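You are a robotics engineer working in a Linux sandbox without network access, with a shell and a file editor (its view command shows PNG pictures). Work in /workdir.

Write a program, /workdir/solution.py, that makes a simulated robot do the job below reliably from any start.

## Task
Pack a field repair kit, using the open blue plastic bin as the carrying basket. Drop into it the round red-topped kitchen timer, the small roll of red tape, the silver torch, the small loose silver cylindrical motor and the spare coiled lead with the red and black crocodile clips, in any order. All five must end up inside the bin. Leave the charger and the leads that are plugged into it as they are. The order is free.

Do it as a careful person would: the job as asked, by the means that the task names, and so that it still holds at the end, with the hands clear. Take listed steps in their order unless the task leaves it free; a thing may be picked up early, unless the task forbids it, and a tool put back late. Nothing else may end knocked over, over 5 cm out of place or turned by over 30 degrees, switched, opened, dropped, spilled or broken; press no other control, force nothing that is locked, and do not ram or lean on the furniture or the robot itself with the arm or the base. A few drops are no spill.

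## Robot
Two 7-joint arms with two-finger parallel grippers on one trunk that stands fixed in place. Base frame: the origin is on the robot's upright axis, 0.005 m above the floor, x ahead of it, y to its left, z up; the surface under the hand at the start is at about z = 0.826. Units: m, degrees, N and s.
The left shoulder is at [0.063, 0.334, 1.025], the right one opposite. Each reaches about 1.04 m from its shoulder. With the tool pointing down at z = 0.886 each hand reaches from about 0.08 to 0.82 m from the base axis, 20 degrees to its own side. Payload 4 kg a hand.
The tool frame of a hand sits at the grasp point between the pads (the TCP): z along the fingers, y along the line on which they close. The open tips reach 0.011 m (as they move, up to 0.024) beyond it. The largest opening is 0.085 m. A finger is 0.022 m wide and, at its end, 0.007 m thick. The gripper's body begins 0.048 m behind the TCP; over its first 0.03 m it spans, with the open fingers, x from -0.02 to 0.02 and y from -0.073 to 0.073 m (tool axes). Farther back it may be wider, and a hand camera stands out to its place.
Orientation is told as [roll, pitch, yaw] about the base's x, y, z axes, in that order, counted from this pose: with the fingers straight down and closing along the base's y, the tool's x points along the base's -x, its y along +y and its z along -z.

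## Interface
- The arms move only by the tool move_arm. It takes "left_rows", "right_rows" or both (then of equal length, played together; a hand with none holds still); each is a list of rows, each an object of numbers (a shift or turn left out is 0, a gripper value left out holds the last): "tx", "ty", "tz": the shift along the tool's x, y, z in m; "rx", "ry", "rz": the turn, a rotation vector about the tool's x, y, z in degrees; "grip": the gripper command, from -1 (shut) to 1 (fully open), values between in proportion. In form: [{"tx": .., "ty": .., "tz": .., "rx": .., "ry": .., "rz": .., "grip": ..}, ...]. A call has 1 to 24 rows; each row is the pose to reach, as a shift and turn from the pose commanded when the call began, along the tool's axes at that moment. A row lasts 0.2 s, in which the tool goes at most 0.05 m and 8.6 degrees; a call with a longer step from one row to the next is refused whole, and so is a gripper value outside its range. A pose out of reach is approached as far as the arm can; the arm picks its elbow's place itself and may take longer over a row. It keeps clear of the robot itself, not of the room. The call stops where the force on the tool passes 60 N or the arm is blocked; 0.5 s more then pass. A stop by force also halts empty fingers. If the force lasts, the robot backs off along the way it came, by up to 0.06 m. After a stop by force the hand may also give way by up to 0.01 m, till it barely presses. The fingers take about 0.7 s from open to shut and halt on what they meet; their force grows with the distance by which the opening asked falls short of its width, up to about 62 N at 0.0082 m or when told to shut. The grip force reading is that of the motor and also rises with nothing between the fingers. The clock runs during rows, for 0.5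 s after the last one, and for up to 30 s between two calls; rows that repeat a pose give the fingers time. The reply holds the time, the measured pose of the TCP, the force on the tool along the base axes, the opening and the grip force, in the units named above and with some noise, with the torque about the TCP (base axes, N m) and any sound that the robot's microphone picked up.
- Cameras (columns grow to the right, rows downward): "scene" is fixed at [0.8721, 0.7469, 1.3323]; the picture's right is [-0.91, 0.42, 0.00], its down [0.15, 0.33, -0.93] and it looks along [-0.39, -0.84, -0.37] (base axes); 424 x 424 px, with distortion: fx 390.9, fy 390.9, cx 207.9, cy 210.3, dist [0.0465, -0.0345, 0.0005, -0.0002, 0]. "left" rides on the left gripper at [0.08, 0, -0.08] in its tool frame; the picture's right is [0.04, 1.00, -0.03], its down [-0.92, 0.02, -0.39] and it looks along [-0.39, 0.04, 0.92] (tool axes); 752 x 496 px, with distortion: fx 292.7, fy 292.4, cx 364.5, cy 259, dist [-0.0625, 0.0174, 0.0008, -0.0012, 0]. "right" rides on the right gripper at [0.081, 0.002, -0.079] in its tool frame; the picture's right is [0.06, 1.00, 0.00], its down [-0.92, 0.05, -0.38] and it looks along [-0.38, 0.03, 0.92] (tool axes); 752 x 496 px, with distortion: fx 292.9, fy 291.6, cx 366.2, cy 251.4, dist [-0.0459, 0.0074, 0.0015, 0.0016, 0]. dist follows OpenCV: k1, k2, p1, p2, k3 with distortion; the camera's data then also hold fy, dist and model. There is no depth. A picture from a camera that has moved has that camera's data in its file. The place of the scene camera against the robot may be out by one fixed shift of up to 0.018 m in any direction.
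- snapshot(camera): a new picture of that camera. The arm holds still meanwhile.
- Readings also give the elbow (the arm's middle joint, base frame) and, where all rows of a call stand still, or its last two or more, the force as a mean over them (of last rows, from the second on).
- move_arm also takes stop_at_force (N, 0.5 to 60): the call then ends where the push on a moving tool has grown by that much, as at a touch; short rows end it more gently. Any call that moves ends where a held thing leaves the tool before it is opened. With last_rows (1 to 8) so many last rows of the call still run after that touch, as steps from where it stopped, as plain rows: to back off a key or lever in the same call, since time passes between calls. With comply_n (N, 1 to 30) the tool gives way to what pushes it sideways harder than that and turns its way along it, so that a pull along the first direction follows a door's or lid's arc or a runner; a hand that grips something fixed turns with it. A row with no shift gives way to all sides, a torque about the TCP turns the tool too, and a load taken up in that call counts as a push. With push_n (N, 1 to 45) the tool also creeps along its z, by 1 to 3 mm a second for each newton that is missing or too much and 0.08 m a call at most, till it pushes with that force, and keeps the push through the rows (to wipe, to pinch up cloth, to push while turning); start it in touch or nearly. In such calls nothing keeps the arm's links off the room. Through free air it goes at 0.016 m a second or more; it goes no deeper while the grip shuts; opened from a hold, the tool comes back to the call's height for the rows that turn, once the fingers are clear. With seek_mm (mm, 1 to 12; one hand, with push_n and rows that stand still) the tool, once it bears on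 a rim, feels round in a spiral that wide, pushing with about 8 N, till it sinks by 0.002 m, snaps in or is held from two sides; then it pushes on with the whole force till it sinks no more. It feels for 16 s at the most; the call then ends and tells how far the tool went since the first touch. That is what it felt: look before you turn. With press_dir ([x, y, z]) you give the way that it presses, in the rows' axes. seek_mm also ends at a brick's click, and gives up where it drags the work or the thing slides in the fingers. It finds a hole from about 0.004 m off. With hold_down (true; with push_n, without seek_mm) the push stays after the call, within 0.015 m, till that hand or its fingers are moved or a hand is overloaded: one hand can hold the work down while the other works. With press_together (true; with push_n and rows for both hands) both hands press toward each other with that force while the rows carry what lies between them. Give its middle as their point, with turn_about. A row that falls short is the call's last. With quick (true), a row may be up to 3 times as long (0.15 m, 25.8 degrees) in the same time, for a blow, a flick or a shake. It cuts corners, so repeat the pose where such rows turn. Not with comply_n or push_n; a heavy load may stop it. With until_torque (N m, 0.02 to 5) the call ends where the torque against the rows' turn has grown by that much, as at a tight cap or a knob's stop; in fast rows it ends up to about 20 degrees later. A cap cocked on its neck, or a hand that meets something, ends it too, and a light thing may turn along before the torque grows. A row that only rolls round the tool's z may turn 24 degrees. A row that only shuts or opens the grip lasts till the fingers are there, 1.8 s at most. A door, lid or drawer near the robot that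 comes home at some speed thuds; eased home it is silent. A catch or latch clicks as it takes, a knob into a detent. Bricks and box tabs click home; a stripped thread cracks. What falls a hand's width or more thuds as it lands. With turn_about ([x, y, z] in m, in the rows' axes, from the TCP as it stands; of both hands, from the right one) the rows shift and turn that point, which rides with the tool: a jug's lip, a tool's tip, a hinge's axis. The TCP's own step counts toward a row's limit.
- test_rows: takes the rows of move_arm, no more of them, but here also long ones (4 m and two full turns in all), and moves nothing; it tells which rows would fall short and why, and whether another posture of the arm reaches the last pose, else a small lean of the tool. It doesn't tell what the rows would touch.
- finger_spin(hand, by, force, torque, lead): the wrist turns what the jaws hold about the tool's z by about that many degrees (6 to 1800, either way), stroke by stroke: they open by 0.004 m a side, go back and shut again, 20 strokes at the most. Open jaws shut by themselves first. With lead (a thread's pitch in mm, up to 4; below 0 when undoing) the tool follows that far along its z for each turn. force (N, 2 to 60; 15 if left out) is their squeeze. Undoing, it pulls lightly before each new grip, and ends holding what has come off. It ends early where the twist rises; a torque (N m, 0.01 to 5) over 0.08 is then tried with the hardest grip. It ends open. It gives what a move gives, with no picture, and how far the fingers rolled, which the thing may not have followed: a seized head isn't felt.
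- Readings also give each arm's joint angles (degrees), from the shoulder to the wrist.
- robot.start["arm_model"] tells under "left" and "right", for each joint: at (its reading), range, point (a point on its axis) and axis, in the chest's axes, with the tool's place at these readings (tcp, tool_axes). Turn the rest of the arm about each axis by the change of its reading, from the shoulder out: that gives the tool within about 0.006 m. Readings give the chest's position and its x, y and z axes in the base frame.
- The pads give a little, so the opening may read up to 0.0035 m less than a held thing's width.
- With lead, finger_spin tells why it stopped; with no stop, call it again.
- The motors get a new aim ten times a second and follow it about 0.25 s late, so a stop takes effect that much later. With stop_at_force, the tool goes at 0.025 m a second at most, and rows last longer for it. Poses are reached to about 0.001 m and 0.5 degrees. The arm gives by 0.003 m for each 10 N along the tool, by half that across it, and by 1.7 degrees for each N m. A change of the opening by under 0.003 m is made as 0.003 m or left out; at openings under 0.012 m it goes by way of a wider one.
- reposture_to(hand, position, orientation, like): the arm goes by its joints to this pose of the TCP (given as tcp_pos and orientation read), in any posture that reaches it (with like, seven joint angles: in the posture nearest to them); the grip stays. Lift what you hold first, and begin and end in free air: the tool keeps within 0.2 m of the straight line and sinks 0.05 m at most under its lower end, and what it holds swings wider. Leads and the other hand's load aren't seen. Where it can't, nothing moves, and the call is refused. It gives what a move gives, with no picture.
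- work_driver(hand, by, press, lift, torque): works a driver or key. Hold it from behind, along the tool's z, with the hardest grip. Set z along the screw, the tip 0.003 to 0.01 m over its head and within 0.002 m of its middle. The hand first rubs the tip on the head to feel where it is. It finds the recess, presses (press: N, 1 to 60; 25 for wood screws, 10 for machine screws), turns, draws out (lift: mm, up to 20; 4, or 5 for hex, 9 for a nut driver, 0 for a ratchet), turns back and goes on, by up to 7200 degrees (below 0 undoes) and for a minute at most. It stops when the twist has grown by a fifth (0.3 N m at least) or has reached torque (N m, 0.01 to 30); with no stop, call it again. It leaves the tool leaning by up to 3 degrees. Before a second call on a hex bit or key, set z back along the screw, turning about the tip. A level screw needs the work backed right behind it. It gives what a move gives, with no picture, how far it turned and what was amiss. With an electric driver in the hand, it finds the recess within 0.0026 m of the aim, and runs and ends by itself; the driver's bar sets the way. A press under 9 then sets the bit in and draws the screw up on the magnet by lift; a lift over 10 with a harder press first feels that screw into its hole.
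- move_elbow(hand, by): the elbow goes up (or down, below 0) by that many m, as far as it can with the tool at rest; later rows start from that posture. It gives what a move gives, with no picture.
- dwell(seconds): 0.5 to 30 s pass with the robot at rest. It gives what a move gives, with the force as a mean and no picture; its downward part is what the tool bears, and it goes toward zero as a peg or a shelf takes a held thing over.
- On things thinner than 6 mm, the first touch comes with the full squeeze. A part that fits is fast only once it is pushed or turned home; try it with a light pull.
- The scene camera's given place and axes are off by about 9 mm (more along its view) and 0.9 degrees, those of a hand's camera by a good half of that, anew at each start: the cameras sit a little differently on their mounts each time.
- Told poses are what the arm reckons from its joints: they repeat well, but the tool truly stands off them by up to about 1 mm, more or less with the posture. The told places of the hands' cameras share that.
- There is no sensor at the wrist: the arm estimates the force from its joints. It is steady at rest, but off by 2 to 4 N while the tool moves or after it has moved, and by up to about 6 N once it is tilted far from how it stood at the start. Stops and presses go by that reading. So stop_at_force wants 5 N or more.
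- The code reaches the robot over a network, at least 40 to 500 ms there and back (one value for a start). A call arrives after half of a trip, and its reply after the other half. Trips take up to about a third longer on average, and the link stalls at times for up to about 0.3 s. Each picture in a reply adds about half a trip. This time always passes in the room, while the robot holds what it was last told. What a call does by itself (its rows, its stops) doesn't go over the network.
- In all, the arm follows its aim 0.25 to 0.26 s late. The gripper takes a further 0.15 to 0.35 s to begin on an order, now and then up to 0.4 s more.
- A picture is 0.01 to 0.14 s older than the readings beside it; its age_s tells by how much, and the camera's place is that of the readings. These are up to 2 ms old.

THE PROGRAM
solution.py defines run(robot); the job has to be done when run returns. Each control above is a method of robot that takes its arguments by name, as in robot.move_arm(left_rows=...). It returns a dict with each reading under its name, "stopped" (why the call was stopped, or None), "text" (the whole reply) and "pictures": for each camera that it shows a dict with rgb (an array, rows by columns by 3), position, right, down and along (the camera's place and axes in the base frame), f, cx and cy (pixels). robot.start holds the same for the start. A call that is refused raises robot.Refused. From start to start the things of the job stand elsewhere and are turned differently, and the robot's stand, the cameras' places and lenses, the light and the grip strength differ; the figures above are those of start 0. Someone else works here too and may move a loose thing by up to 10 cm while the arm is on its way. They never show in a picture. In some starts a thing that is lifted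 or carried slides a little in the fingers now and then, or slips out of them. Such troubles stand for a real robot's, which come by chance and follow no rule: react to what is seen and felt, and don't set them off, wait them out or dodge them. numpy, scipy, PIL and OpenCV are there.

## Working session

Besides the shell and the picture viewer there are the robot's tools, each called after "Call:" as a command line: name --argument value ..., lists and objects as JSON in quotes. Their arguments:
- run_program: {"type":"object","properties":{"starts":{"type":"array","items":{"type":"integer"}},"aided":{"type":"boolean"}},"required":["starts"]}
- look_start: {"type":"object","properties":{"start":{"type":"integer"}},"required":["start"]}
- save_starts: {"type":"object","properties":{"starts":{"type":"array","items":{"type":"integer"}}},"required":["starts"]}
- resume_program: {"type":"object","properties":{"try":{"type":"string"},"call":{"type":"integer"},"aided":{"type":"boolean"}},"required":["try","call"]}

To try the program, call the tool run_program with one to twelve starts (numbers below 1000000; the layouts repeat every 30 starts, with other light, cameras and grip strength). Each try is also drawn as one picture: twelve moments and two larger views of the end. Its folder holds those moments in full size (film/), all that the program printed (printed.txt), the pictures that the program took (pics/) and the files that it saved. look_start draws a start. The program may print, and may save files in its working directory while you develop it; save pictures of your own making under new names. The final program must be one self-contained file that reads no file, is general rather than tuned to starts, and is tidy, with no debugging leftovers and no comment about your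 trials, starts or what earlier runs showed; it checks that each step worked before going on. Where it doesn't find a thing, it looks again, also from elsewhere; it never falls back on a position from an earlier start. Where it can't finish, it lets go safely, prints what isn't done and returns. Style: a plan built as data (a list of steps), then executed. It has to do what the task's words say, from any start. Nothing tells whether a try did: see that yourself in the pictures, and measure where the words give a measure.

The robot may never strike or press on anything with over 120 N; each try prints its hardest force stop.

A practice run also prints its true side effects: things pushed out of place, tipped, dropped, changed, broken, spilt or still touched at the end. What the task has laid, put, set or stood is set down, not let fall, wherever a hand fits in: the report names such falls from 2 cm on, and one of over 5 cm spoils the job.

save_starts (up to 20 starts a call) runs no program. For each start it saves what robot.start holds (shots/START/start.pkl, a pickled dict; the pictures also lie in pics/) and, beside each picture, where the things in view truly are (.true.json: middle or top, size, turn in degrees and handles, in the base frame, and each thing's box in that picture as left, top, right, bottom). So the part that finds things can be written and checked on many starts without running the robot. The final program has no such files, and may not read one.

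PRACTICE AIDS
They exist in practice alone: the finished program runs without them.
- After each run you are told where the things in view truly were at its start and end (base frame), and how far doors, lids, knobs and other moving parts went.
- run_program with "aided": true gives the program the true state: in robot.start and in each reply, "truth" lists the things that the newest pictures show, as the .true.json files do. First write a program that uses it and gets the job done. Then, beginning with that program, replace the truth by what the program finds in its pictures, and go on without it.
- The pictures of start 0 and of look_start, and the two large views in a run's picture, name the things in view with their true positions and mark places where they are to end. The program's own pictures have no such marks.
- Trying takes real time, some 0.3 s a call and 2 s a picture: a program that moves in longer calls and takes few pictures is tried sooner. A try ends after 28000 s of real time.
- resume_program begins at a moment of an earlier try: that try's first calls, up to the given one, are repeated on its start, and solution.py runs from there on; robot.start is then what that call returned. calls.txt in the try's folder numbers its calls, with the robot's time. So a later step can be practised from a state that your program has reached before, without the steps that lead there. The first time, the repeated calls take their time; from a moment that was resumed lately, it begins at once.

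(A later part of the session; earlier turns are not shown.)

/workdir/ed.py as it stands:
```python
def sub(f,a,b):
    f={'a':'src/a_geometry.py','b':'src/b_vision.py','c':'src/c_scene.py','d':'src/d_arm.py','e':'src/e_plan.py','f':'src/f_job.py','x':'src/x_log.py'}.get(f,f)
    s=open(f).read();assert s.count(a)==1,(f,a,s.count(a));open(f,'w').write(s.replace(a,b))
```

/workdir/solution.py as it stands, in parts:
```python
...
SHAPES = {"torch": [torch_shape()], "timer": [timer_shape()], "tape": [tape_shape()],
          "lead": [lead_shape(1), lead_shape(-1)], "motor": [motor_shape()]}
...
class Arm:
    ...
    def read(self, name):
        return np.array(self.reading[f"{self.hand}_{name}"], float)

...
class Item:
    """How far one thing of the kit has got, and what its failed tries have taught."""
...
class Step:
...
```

Call:
run_program --starts '[68,60,61,63,64,65,70,73,74,128]' --aided true

```text
start 68: the program ran to its end; ended at 469 s after 207 calls; force stops 0; side effects: none; picture: runs/026_start68/film.png
truly, at the start (base frame, m): crocodile clip lead middle [0.75, 0.009, 0.761], turned -88.0 degrees; parts bin middle [0.382, -0.086, 0.808], turned 164.0 degrees; torch middle [0.316, 0.167, 0.773], turned 175.0 degrees; kitchen timer middle [0.529, 0.229, 0.771], turned 85.0 degrees; insulating tape middle [0.539, -0.321, 0.763], turned -58.0 degrees; spare flywheel motor middle [0.536, -0.113, 0.762], turned 84.0 degrees; timer dial middle [0.529, 0.229, 0.8], turned to 0.0 degrees (shut 0.0, open 355.0); charge current dial middle [0.658, 0.094, 0.785], turned to 50.0 degrees (shut 0.0, open 250.0); yellow pack main plug middle [0.611, 0.248, 0.759], turned 73.0 degrees; balance charger middle [0.676, 0.093, 0.768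], turned -91.0 degrees; yellow pack black wire middle [0.661, 0.224, 0.76]
truly, at the end (base frame, m): crocodile clip lead middle [0.415, -0.01, 0.762], turned -160.0 degrees; parts bin middle [0.382, -0.086, 0.808], turned 164.0 degrees; torch middle [0.381, -0.098, 0.776], turned -135.0 degrees; kitchen timer middle [0.374, -0.041, 0.772], turned 79.0 degrees; insulating tape middle [0.403, -0.138, 0.764], turned -57.0 degrees; spare flywheel motor middle [0.342, -0.093, 0.763], turned 179.0 degrees; rev button middle [0.588, -0.485, 0.781], slid to -0.0 (shut 0.0, open 0.001)
truly, parts that move: timer dial turns from 0 (shut) to 355 (open) degrees: 0 at the start, 0 to 0 on the way, 0 at the end; charge current dial turns from 0 (shut) to 250 (open) degrees: 50 at the start, 50 to 50 on the way, 50 at the end; rev button slides from 0 (shut) to 1 (open) mm: -0 at the start, -0 to -0 on the way, -0 at the end; cell button slides from 0 (shut) to 1 (open) mm: -0 at the start, -0 to -0 on the way, -0 at the end; red crocodile clip turns from 0 (shut) to 16 (open) degrees: -0 at the start, -0 to -0 on the way, -0 at the end; left flywheel turns from 0 (shut) to 360 (open) degrees: 0 at the start, 0 to 0 on the way, 0 at the end; right flywheel turns from 0 (shut) to 360 (open) degrees: 0 at the start, 0 to 0 on the way, 0 at the end; upper feed lip turns from 0 (shut) to 10 (open) degrees: -0 at the start, -0 to -0 on the way, -0 at the end
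All five things are in the bin.

start 60: the program ran to its end; ended at 498 s after 210 calls; force stops 0; side effects: none; picture: runs/026_start60/film.png
truly, at the start (base frame, m): crocodile clip lead middle [0.864, -0.097, 0.836], turned -96.0 degrees; parts bin middle [0.463, -0.18, 0.888], turned -177.0 degrees; torch middle [0.54, 0.247, 0.849], turned -58.0 degrees; kitchen timer middle [0.695, 0.131, 0.847], turned 140.0 degrees; insulating tape middle [0.601, -0.261, 0.838], turned 110.0 degrees; spare flywheel motor middle [0.736, -0.208, 0.837], turned 67.0 degrees; timer dial middle [0.695, 0.131, 0.878], turned to 0.0 degrees (shut 0.0, open 355.0)
truly, at the end (base frame, m): crocodile clip lead middle [0.47, -0.15, 0.863], turned -96.0 degrees; parts bin middle [0.463, -0.18, 0.888], turned -177.0 degrees; torch middle [0.439, -0.18, 0.853], turned -87.0 degrees; kitchen timer middle [0.492, -0.201, 0.847], turned 142.0 degrees; insulating tape middle [0.489, -0.124, 0.839], turned 77.0 degrees; spare flywheel motor middle [0.407, -0.198, 0.863], turned 2.0 degrees; rev button middle [0.617, -0.609, 0.857], slid to -0.0 (shut 0.0, open 0.002); left flywheel middle [0.674, -0.557, 0.875], turned to 0.0 degrees (shut 0.0, open 360.0)
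truly, parts that move: timer dial turns from 0 (shut) to 355 (open) degrees: 0 at the start, 0 to 0.1 on the way, 0.1 at the end; rev button slides from 0 (shut) to 2 (open) mm: -0 at the start, -0 to -0 on the way, -0 at the end; right flywheel turns from 0 (shut) to 360 (open) degrees: 0 at the start, 0 to 0 on the way, 0 at the end; left flywheel turns from 0 (shut) to 360 (open) degrees: 0 at the start, 0 to 0 on the way, 0 at the end; cell button slides from 0 (shut) to 2 (open) mm: -0 at the start, -0 to -0 on the way, -0 at the end; charger start button slides from 0 (shut) to 2 (open) mm: -0 at the start, -0 to -0 on the way, -0 at the end; charge current dial turns from 0 (shut) to 250 (open) degrees: 50 at the start, 50 to 50 on the way, 50 at the end; magazine follower slides from 0 (shut) to 69 (open) mm: -0 at the start, -0 to -0 on the way, -0 at the end
All five things are in the bin.

start 61: the program ran to its end; ended at 490 s after 209 calls; force stops 0; side effects: none; picture: runs/026_start61/film.png
truly, at the start (base frame, m): crocodile clip lead middle [0.738, -0.075, 0.786], turned -87.0 degrees; parts bin middle [0.373, -0.091, 0.834], turned 173.0 degrees; torch middle [0.36, 0.239, 0.8], turned -50.0 degrees; kitchen timer middle [0.549, -0.007, 0.796], turned 14.0 degrees; insulating tape middle [0.564, -0.414, 0.789], turned 161.0 degrees; spare flywheel motor middle [0.593, -0.121, 0.787], turned -175.0 degrees; timer dial middle [0.549, -0.007, 0.826], turned to 0.0 degrees (shut 0.0, open 355.0); yellow pack main plug middle [0.593, 0.165, 0.784], turned 74.0 degrees; charge current dial middle [0.644, 0.009, 0.81], turned to 50.0 degrees (shut 0.0, open 250.0); yellow pack black wire middle [0.644, 0.141, 0.785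]; marker pen middle [0.509, 0.337, 0.788], turned -75.0 degrees; yellow pack red wire middle [0.646, 0.144, 0.785]; yellow pack balance plug middle [0.646, 0.173, 0.782], turned 7.0 degrees; yellow pack black balance wire middle [0.654, 0.136, 0.781]; balance charger middle [0.662, 0.009, 0.793], turned -90.0 degrees; cell button middle [0.613, 0.337, 0.796], slid to -0.0 (shut 0.0, open 0.001)
truly, at the end (base frame, m): crocodile clip lead middle [0.332, -0.118, 0.794], turned 112.0 degrees; parts bin middle [0.372, -0.091, 0.834], turned 173.0 degrees; torch middle [0.36, -0.075, 0.803], turned -71.0 degrees; kitchen timer middle [0.406, -0.054, 0.797], turned -5.0 degrees; insulating tape middle [0.312, -0.116, 0.809], turned 83.0 degrees; spare flywheel motor middle [0.367, -0.007, 0.788], turned -44.0 degrees; rev button middle [0.583, -0.579, 0.806], slid to -0.0 (shut 0.0, open 0.001); right flywheel middle [0.63, -0.562, 0.823], turned to 0.0 degrees (shut 0.0, open 360.0); left flywheel middle [0.629, -0.523, 0.823], turned to 0.0 degrees (shut 0.0, open 360.0)
truly, parts that move: timer dial turns from 0 (shut) to 355 (open) degrees: 0 at the start, 0 to 0.2 on the way, 0.2 at the end; charge current dial turns from 0 (shut) to 250 (open) degrees: 50 at the start, 50 to 50 on the way, 50 at the end; cell button slides from 0 (shut) to 1 (open) mm: -0 at the start, -0 to -0 on the way, -0 at the end; rev button slides from 0 (shut) to 1 (open) mm: -0 at the start, -0 to -0 on the way, -0 at the end; right flywheel turns from 0 (shut) to 360 (open) degrees: 0 at the start, 0 to 0 on the way, 0 at the end; left flywheel turns from 0 (shut) to 360 (open) degrees: 0 at the start, 0 to 0 on the way, 0 at the end; upper feed lip turns from 0 (shut) to 10 (open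) degrees: -0 at the start, -0 to -0 on the way, -0 at the end; magazine follower slides from 0 (shut) to 63 (open) mm: -0 at the start, -0 to -0 on the way, -0 at the end
All five things are in the bin.

start 63: the program ran to its end; ended at 640 s after 247 calls; force stops 0; side effects: none; picture: runs/026_start63/film.png
truly, at the start (base frame, m): crocodile clip lead middle [0.931, -0.065, 0.883], turned -96.0 degrees; parts bin middle [0.473, -0.139, 0.941], turned -85.0 degrees; torch middle [0.631, 0.415, 0.895], turned 93.0 degrees; kitchen timer middle [0.727, 0.045, 0.894], turned -23.0 degrees; insulating tape middle [0.673, -0.404, 0.886], turned -174.0 degrees; spare flywheel motor middle [0.758, -0.105, 0.883], turned -75.0 degrees
truly, at the end (base frame, m): parts bin middle [0.473, -0.139, 0.941], turned -85.0 degrees; insulating tape middle [0.518, -0.093, 0.887], turned -81.0 degrees; rev button middle [0.676, -0.6, 0.905], slid to -0.0 (shut 0.0, open 0.002)
truly, parts that move: rev button slides from 0 (shut) to 2 (open) mm: -0 at the start, -0 to -0 on the way, -0 at the end; timer dial turns from 0 (shut) to 355 (open) degrees: 0 at the start, 0 to 0 on the way, 0 at the end; cell button slides from 0 (shut) to 2 (open) mm: -0 at the start, -0 to -0 on the way, -0 at the end; charger start button slides from 0 (shut) to 2 (open) mm: -0 at the start, -0 to -0 on the way, -0 at the end; charge current dial turns from 0 (shut) to 250 (open) degrees: 50 at the start, 50 to 50 on the way, 50 at the end; magazine follower slides from 0 (shut) to 71 (open) mm: -0 at the start, -0 to -0 on the way, -0 at the end; upper feed lip turns from 0 (shut) to 10 (open) degrees: -0 at the start, -0 to -0 on the way, -0 at the end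; left flywheel turns from 0 (shut) to 360 (open) degrees: 0 at the start, 0 to 0 on the way, 0 at the end
pack tape - it is no longer seen at its place
pack tape - stopped in row 10 (right hand): the held thing left the tool; the commanded pose is now the measured one
pack tape - it left the hand and is not in the bin
All five things are in the bin.

start 64: the program ran to its end; ended at 477 s after 222 calls; force stops 0; side effects: none; picture: runs/026_start64/film.png
truly, at the start (base frame, m): crocodile clip lead middle [0.765, -0.183, 0.765], turned -96.0 degrees; parts bin middle [0.359, -0.18, 0.811], turned 175.0 degrees; torch middle [0.434, 0.025, 0.776], turned -115.0 degrees; kitchen timer middle [0.61, -0.052, 0.775], turned -126.0 degrees; insulating tape middle [0.542, -0.449, 0.767], turned 26.0 degrees; spare flywheel motor middle [0.688, -0.282, 0.766], turned 47.0 degrees; timer dial middle [0.61, -0.052, 0.803], turned to 0.0 degrees (shut 0.0, open 355.0); yellow pack main plug middle [0.659, 0.069, 0.762], turned 65.0 degrees; charge current dial middle [0.686, -0.088, 0.788], turned to 50.0 degrees (shut 0.0, open 250.0); yellow pack black wire middle [0.705, 0.039, 0.764]; yellow pack red wire middle [0.708, 0.041, 0.764]; yellow pack balance plug middle [0.712, 0.069, 0.761], turned -1.0 degrees; yellow pack yellow balance wire middle [0.715, 0.033, 0.76]; yellow pack white balance wire middle [0.717, 0.033, 0.76]; balance charger middle [0.703, -0.091, 0.772], turned -99.0 degrees; yellow battery pack middle [0.742, -0.029, 0.767], turned -86.0 degrees
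truly, at the end (base frame, m): crocodile clip lead middle [0.354, -0.234, 0.793], turned -100.0 degrees; parts bin middle [0.359, -0.18, 0.811], turned 175.0 degrees; torch middle [0.356, -0.184, 0.78], turned -65.0 degrees; kitchen timer middle [0.383, -0.129, 0.775], turned -157.0 degrees; insulating tape middle [0.327, -0.199, 0.782], turned 30.0 degrees; spare flywheel motor middle [0.329, -0.096, 0.766], turned -15.0 degrees; rev button middle [0.543, -0.645, 0.784], slid to -0.0 (shut 0.0, open 0.001); left flywheel middle [0.595, -0.598, 0.801], turned to 0.0 degrees (shut 0.0, open 360.0); right flywheel middle [0.591, -0.635, 0.801], turned to 0.0 degrees (shut 0.0, open 360.0)
truly, parts that move: timer dial turns from 0 (shut) to 355 (open) degrees: 0 at the start, 0 to 0.1 on the way, 0.1 at the end; charge current dial turns from 0 (shut) to 250 (open) degrees: 50 at the start, 50 to 50 on the way, 50 at the end; rev button slides from 0 (shut) to 1 (open) mm: -0 at the start, -0 to -0 on the way, -0 at the end; left flywheel turns from 0 (shut) to 360 (open) degrees: 0 at the start, 0 to 0 on the way, 0 at the end; right flywheel turns from 0 (shut) to 360 (open) degrees: 0 at the start, 0 to 0 on the way, 0 at the end; cell button slides from 0 (shut) to 1 (open) mm: -0 at the start, -0 to -0 on the way, -0 at the end; bench socket switch turns from -10 (shut) to 10 (open) degrees: 10 at the start, 10 to 10 on the way, 10 at the end; charger start button slides from 0 (shut) to 1 (open) mm: -0 at the start, -0 to -0 on the way, -0 at the end
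pack timer - it is no longer seen at its place
All five things are in the bin.

start 65: the program ran to its end; ended at 460 s after 222 calls; force stops 0; side effects: none; picture: runs/026_start65/film.png
truly, at the start (base frame, m): crocodile clip lead middle [0.832, -0.165, 0.878], turned -94.0 degrees; parts bin middle [0.372, -0.21, 0.932], turned -139.0 degrees; torch middle [0.388, 0.239, 0.892], turned 37.0 degrees; kitchen timer middle [0.63, 0.183, 0.889], turned 33.0 degrees; insulating tape middle [0.555, -0.489, 0.881], turned -37.0 degrees; spare flywheel motor middle [0.623, -0.161, 0.879], turned 56.0 degrees; timer dial middle [0.63, 0.183, 0.922], turned to 0.0 degrees (shut 0.0, open 355.0); dart magazine middle [0.69, -0.377, 0.882], turned -99.0 degrees
truly, at the end (base frame, m): crocodile clip lead middle [0.377, -0.283, 0.9], turned -160.0 degrees; parts bin middle [0.372, -0.21, 0.932], turned -139.0 degrees; torch middle [0.357, -0.199, 0.896], turned -18.0 degrees; kitchen timer middle [0.347, -0.142, 0.89], turned 103.0 degrees; insulating tape middle [0.384, -0.273, 0.882], turned -31.0 degrees; rev button middle [0.595, -0.705, 0.901], slid to -0.0 (shut 0.0, open 0.002); left flywheel middle [0.653, -0.649, 0.919], turned to 0.0 degrees (shut 0.0, open 360.0); right flywheel middle [0.65, -0.691, 0.919], turned to 0.0 degrees (shut 0.0, open 360.0)
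truly, parts that move: timer dial turns from 0 (shut) to 355 (open) degrees: 0 at the start, 0 to 0 on the way, 0 at the end; rev button slides from 0 (shut) to 2 (open) mm: -0 at the start, -0 to -0 on the way, -0 at the end; left flywheel turns from 0 (shut) to 360 (open) degrees: 0 at the start, 0 to 0 on the way, 0 at the end; right flywheel turns from 0 (shut) to 360 (open) degrees: 0 at the start, 0 to 0 on the way, 0 at the end; cell button slides from 0 (shut) to 2 (open) mm: -0 at the start, -0 to -0 on the way, -0 at the end; charger start button slides from 0 (shut) to 2 (open) mm: -0 at the start, -0 to -0 on the way, -0 at the end; charge current dial turns from 0 (shut) to 250 (open) degrees: 50 at the start, 50 to 50 on the way, 50 at the end; magazine follower slides from 0 (shut) to 71 (open) mm: -0 at the start, -0 to -0 on the way, -0 at the end
pack timer - it is no longer seen at its place
All five things are in the bin.

start 70: the program ran to its end; ended at 554 s after 215 calls; force stops 0; side effects: none; picture: runs/026_start70/film.png
truly, at the start (base frame, m): crocodile clip lead middle [0.774, -0.086, 0.846], turned -94.0 degrees; parts bin middle [0.33, -0.201, 0.904], turned -18.0 degrees; torch middle [0.282, 0.186, 0.859], turned -119.0 degrees; kitchen timer middle [0.577, 0.061, 0.857], turned 150.0 degrees; insulating tape middle [0.537, -0.408, 0.849], turned 78.0 degrees; spare flywheel motor middle [0.531, -0.102, 0.847], turned 53.0 degrees; timer dial middle [0.577, 0.061, 0.889], turned to 0.0 degrees (shut 0.0, open 355.0); dart magazine middle [0.636, -0.294, 0.851], turned -99.0 degrees; charge current dial middle [0.681, 0.017, 0.873], turned to 50.0 degrees (shut 0.0, open 250.0); yellow pack main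 plug middle [0.644, 0.192, 0.844], turned 67.0 degrees
truly, at the end (base frame, m): crocodile clip lead middle [0.322, -0.204, 0.878], turned 0.0 degrees; parts bin middle [0.33, -0.201, 0.904], turned -18.0 degrees; torch middle [0.311, -0.182, 0.863], turned -112.0 degrees; kitchen timer middle [0.368, -0.179, 0.859], turned 158.0 degrees; insulating tape middle [0.338, -0.267, 0.85], turned 68.0 degrees; rev button middle [0.545, -0.615, 0.868], slid to -0.0 (shut 0.0, open 0.002); left flywheel middle [0.601, -0.559, 0.887], turned to 0.0 degrees (shut 0.0, open 360.0); right flywheel middle [0.599, -0.601, 0.887], turned to 0.0 degrees (shut 0.0, open 360.0); marker pen middle [0.574, 0.389, 0.849], turned -82.0 degrees
truly, parts that move: timer dial turns from 0 (shut) to 355 (open) degrees: 0 at the start, 0 to 0.1 on the way, 0.1 at the end; charge current dial turns from 0 (shut) to 250 (open) degrees: 50 at the start, 50 to 50 on the way, 50 at the end; rev button slides from 0 (shut) to 2 (open) mm: -0 at the start, -0 to -0 on the way, -0 at the end; left flywheel turns from 0 (shut) to 360 (open) degrees: 0 at the start, 0 to 0 on the way, 0 at the end; right flywheel turns from 0 (shut) to 360 (open) degrees: 0 at the start, 0 to 0 on the way, 0 at the end; cell button slides from 0 (shut) to 2 (open) mm: -0 at the start, -0 to -0 on the way, -0 at the end; charger start button slides from 0 (shut) to 2 (open) mm: -0 at the start, -0 to -0 on the way, -0 at the end; magazine follower slides from 0 (shut) to 69 (open) mm: -0 at the start, -0 to -0 on the way, -0 at the end
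All five things are in the bin.

start 73: the program ran to its end; ended at 449 s after 212 calls; force stops 0; side effects: none; picture: runs/026_start73/film.png
truly, at the start (base frame, m): crocodile clip lead middle [0.787, -0.127, 0.772], turned -95.0 degrees; parts bin middle [0.376, -0.19, 0.824], turned 15.0 degrees; torch middle [0.349, 0.086, 0.784], turned 43.0 degrees; kitchen timer middle [0.592, 0.149, 0.782], turned 130.0 degrees; insulating tape middle [0.609, -0.43, 0.774], turned -123.0 degrees; spare flywheel motor middle [0.637, -0.145, 0.773], turned 172.0 degrees; timer dial middle [0.592, 0.149, 0.811], turned to 0.0 degrees (shut 0.0, open 355.0); yellow pack main plug middle [0.676, 0.128, 0.77], turned 66.0 degrees; marker pen middle [0.617, 0.309, 0.774], turned -83.0 degrees; dart magazine middle [0.658, -0.313, 0.776], turned -100.0 degrees; yellow pack black wire middle [0.723, 0.098, 0.771]; yellow pack red wire middle [0.726, 0.101, 0.771]; charge current dial middle [0.706, -0.032, 0.796], turned to 50.0 degrees (shut 0.0, open 250.0); yellow pack balance plug middle [0.73, 0.129, 0.768], turned 0.0 degrees; left flywheel middle [0.62, -0.553, 0.809], turned to 0.0 degrees (shut 0.0, open 360.0); upper feed lip middle [0.718, -0.324, 0.784], turned to -0.0 degrees (shut 0.0, open 10.0)
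truly, at the end (base frame, m): crocodile clip lead middle [0.394, -0.17, 0.79], turned -4.0 degrees; parts bin middle [0.376, -0.19, 0.824], turned 15.0 degrees; torch middle [0.339, -0.174, 0.785], turned 88.0 degrees; kitchen timer middle [0.4, -0.229, 0.783], turned 169.0 degrees; insulating tape middle [0.395, -0.155, 0.775], turned -76.0 degrees; spare flywheel motor middle [0.357, -0.266, 0.774], turned -165.0 degrees; rev button middle [0.568, -0.602, 0.792], slid to -0.0 (shut 0.0, open 0.001); right flywheel middle [0.617, -0.591, 0.809], turned to 0.0 degrees (shut 0.0, open 360.0); left flywheel middle [0.62, -0.553, 0.809], turned to 0.0 degrees (shut 0.0, open 360.0); timer dial middle [0.4, -0.229, 0.812], turned to 0.4 degrees (shut 0.0, open 355.0)
truly, parts that move: timer dial turns from 0 (shut) to 355 (open) degrees: 0 at the start, 0 to 0.4 on the way, 0.4 at the end; charge current dial turns from 0 (shut) to 250 (open) degrees: 50 at the start, 50 to 50 on the way, 50 at the end; left flywheel turns from 0 (shut) to 360 (open) degrees: 0 at the start, 0 to 0 on the way, 0 at the end; upper feed lip turns from 0 (shut) to 10 (open) degrees: -0 at the start, -0 to -0 on the way, -0 at the end; right flywheel turns from 0 (shut) to 360 (open) degrees: 0 at the start, 0 to 0 on the way, 0 at the end; rev button slides from 0 (shut) to 1 (open) mm: -0 at the start, -0 to -0 on the way, -0 at the end; cell button slides from 0 (shut) to 1 (open) mm: -0 at the start, -0 to -0 on the way, -0 at the end; charger start button slides from 0 (shut) to 1 (open) mm: -0 at the start, -0 to -0 on the way, -0 at the end
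All five things are in the bin.

start 74: the program ran to its end; ended at 443 s after 220 calls; force stops 0; side effects: none; picture: runs/026_start74/film.png
truly, at the start (base frame, m): crocodile clip lead middle [0.829, -0.065, 0.788], turned -96.0 degrees; parts bin middle [0.44, -0.098, 0.841], turned -16.0 degrees; torch middle [0.521, 0.164, 0.8], turned -32.0 degrees; kitchen timer middle [0.653, 0.065, 0.798], turned 82.0 degrees; insulating tape middle [0.62, -0.092, 0.792], turned -135.0 degrees; spare flywheel motor middle [0.711, -0.168, 0.789], turned 12.0 degrees
truly, at the end (base frame, m): crocodile clip lead middle [0.442, -0.077, 0.818], turned 2.0 degrees; parts bin middle [0.44, -0.098, 0.841], turned -16.0 degrees; torch middle [0.435, -0.101, 0.804], turned 43.0 degrees; kitchen timer middle [0.455, -0.145, 0.8], turned 73.0 degrees; insulating tape middle [0.424, -0.033, 0.793], turned -72.0 degrees; spare flywheel motor middle [0.39, -0.097, 0.79], turned 165.0 degrees; rev button middle [0.593, -0.542, 0.809], slid to -0.0 (shut 0.0, open 0.001); right flywheel middle [0.643, -0.532, 0.825], turned to 0.0 degrees (shut 0.0, open 360.0); left flywheel middle [0.647, -0.493, 0.825], turned to 0.0 degrees (shut 0.0, open 360.0)
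truly, parts that move: rev button slides from 0 (shut) to 1 (open) mm: -0 at the start, -0 to -0 on the way, -0 at the end; right flywheel turns from 0 (shut) to 360 (open) degrees: 0 at the start, 0 to 0 on the way, 0 at the end; left flywheel turns from 0 (shut) to 360 (open) degrees: 0 at the start, 0 to 0 on the way, 0 at the end; timer dial turns from 0 (shut) to 355 (open) degrees: 0 at the start, 0 to 0 on the way, 0 at the end; cell button slides from 0 (shut) to 1 (open) mm: -0 at the start, -0 to -0 on the way, -0 at the end; charger start button slides from 0 (shut) to 1 (open) mm: -0 at the start, -0 to -0 on the way, -0 at the end; charge current dial turns from 0 (shut) to 250 (open) degrees: 50 at the start, 50 to 50 on the way, 50 at the end; magazine follower slides from 0 (shut) to 64 (open) mm: -0 at the start, -0 to -0 on the way, -0 at the end
pack tape - it is no longer seen at its place
All five things are in the bin.

start 128: the program ran to its end; ended at 483 s after 218 calls; force stops 0; side effects: none; picture: runs/026_start128/film.png
truly, at the start (base frame, m): crocodile clip lead middle [0.75, 0.009, 0.761], turned -88.0 degrees; parts bin middle [0.382, -0.086, 0.808], turned 164.0 degrees; torch middle [0.316, 0.167, 0.773], turned 175.0 degrees; kitchen timer middle [0.529, 0.229, 0.771], turned 85.0 degrees; insulating tape middle [0.539, -0.322, 0.763], turned -58.0 degrees; spare flywheel motor middle [0.536, -0.113, 0.762], turned 84.0 degrees; dart magazine middle [0.643, -0.19, 0.765], turned -94.0 degrees; timer dial middle [0.529, 0.229, 0.8], turned to 0.0 degrees (shut 0.0, open 355.0); upper feed lip middle [0.704, -0.194, 0.773], turned to -0.0 degrees (shut 0.0, open 10.0); left flywheel middle [0.634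, -0.431, 0.798], turned to 0.0 degrees (shut 0.0, open 360.0)
truly, at the end (base frame, m): crocodile clip lead middle [0.393, -0.116, 0.78], turned -150.0 degrees; parts bin middle [0.382, -0.086, 0.808], turned 164.0 degrees; torch middle [0.38, -0.092, 0.776], turned -137.0 degrees; kitchen timer middle [0.374, -0.026, 0.772], turned 84.0 degrees; insulating tape middle [0.391, -0.157, 0.764], turned -94.0 degrees; spare flywheel motor middle [0.426, -0.017, 0.763], turned -15.0 degrees; rev button middle [0.588, -0.485, 0.781], slid to -0.0 (shut 0.0, open 0.001); marker pen middle [0.531, 0.42, 0.763], turned -76.0 degrees; right flywheel middle [0.635, -0.469, 0.798], turned to 0.0 degrees (shut 0.0, open 360.0); left flywheel middle [0.634, -0.431, 0.798], turned to 0.0 degrees (shut 0.0, open 360.0)
truly, parts that move: timer dial turns from 0 (shut) to 355 (open) degrees: 0 at the start, 0 to 0.1 on the way, 0 at the end; upper feed lip turns from 0 (shut) to 10 (open) degrees: -0 at the start, -0 to -0 on the way, -0 at the end; left flywheel turns from 0 (shut) to 360 (open) degrees: 0 at the start, 0 to 0 on the way, 0 at the end; rev button slides from 0 (shut) to 1 (open) mm: -0 at the start, -0 to -0 on the way, -0 at the end; right flywheel turns from 0 (shut) to 360 (open) degrees: 0 at the start, 0 to 0 on the way, 0 at the end; charge current dial turns from 0 (shut) to 250 (open) degrees: 50 at the start, 50 to 50 on the way, 50 at the end; cell button slides from 0 (shut) to 1 (open) mm: -0 at the start, -0 to -0 on the way, -0 at the end; red crocodile clip turns from 0 (shut) to 16 (open) degrees: -0 at the start, -0 to -0 on the way, -0 at the end
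pack torch - it is no longer seen at its place
All five things are in the bin.
```

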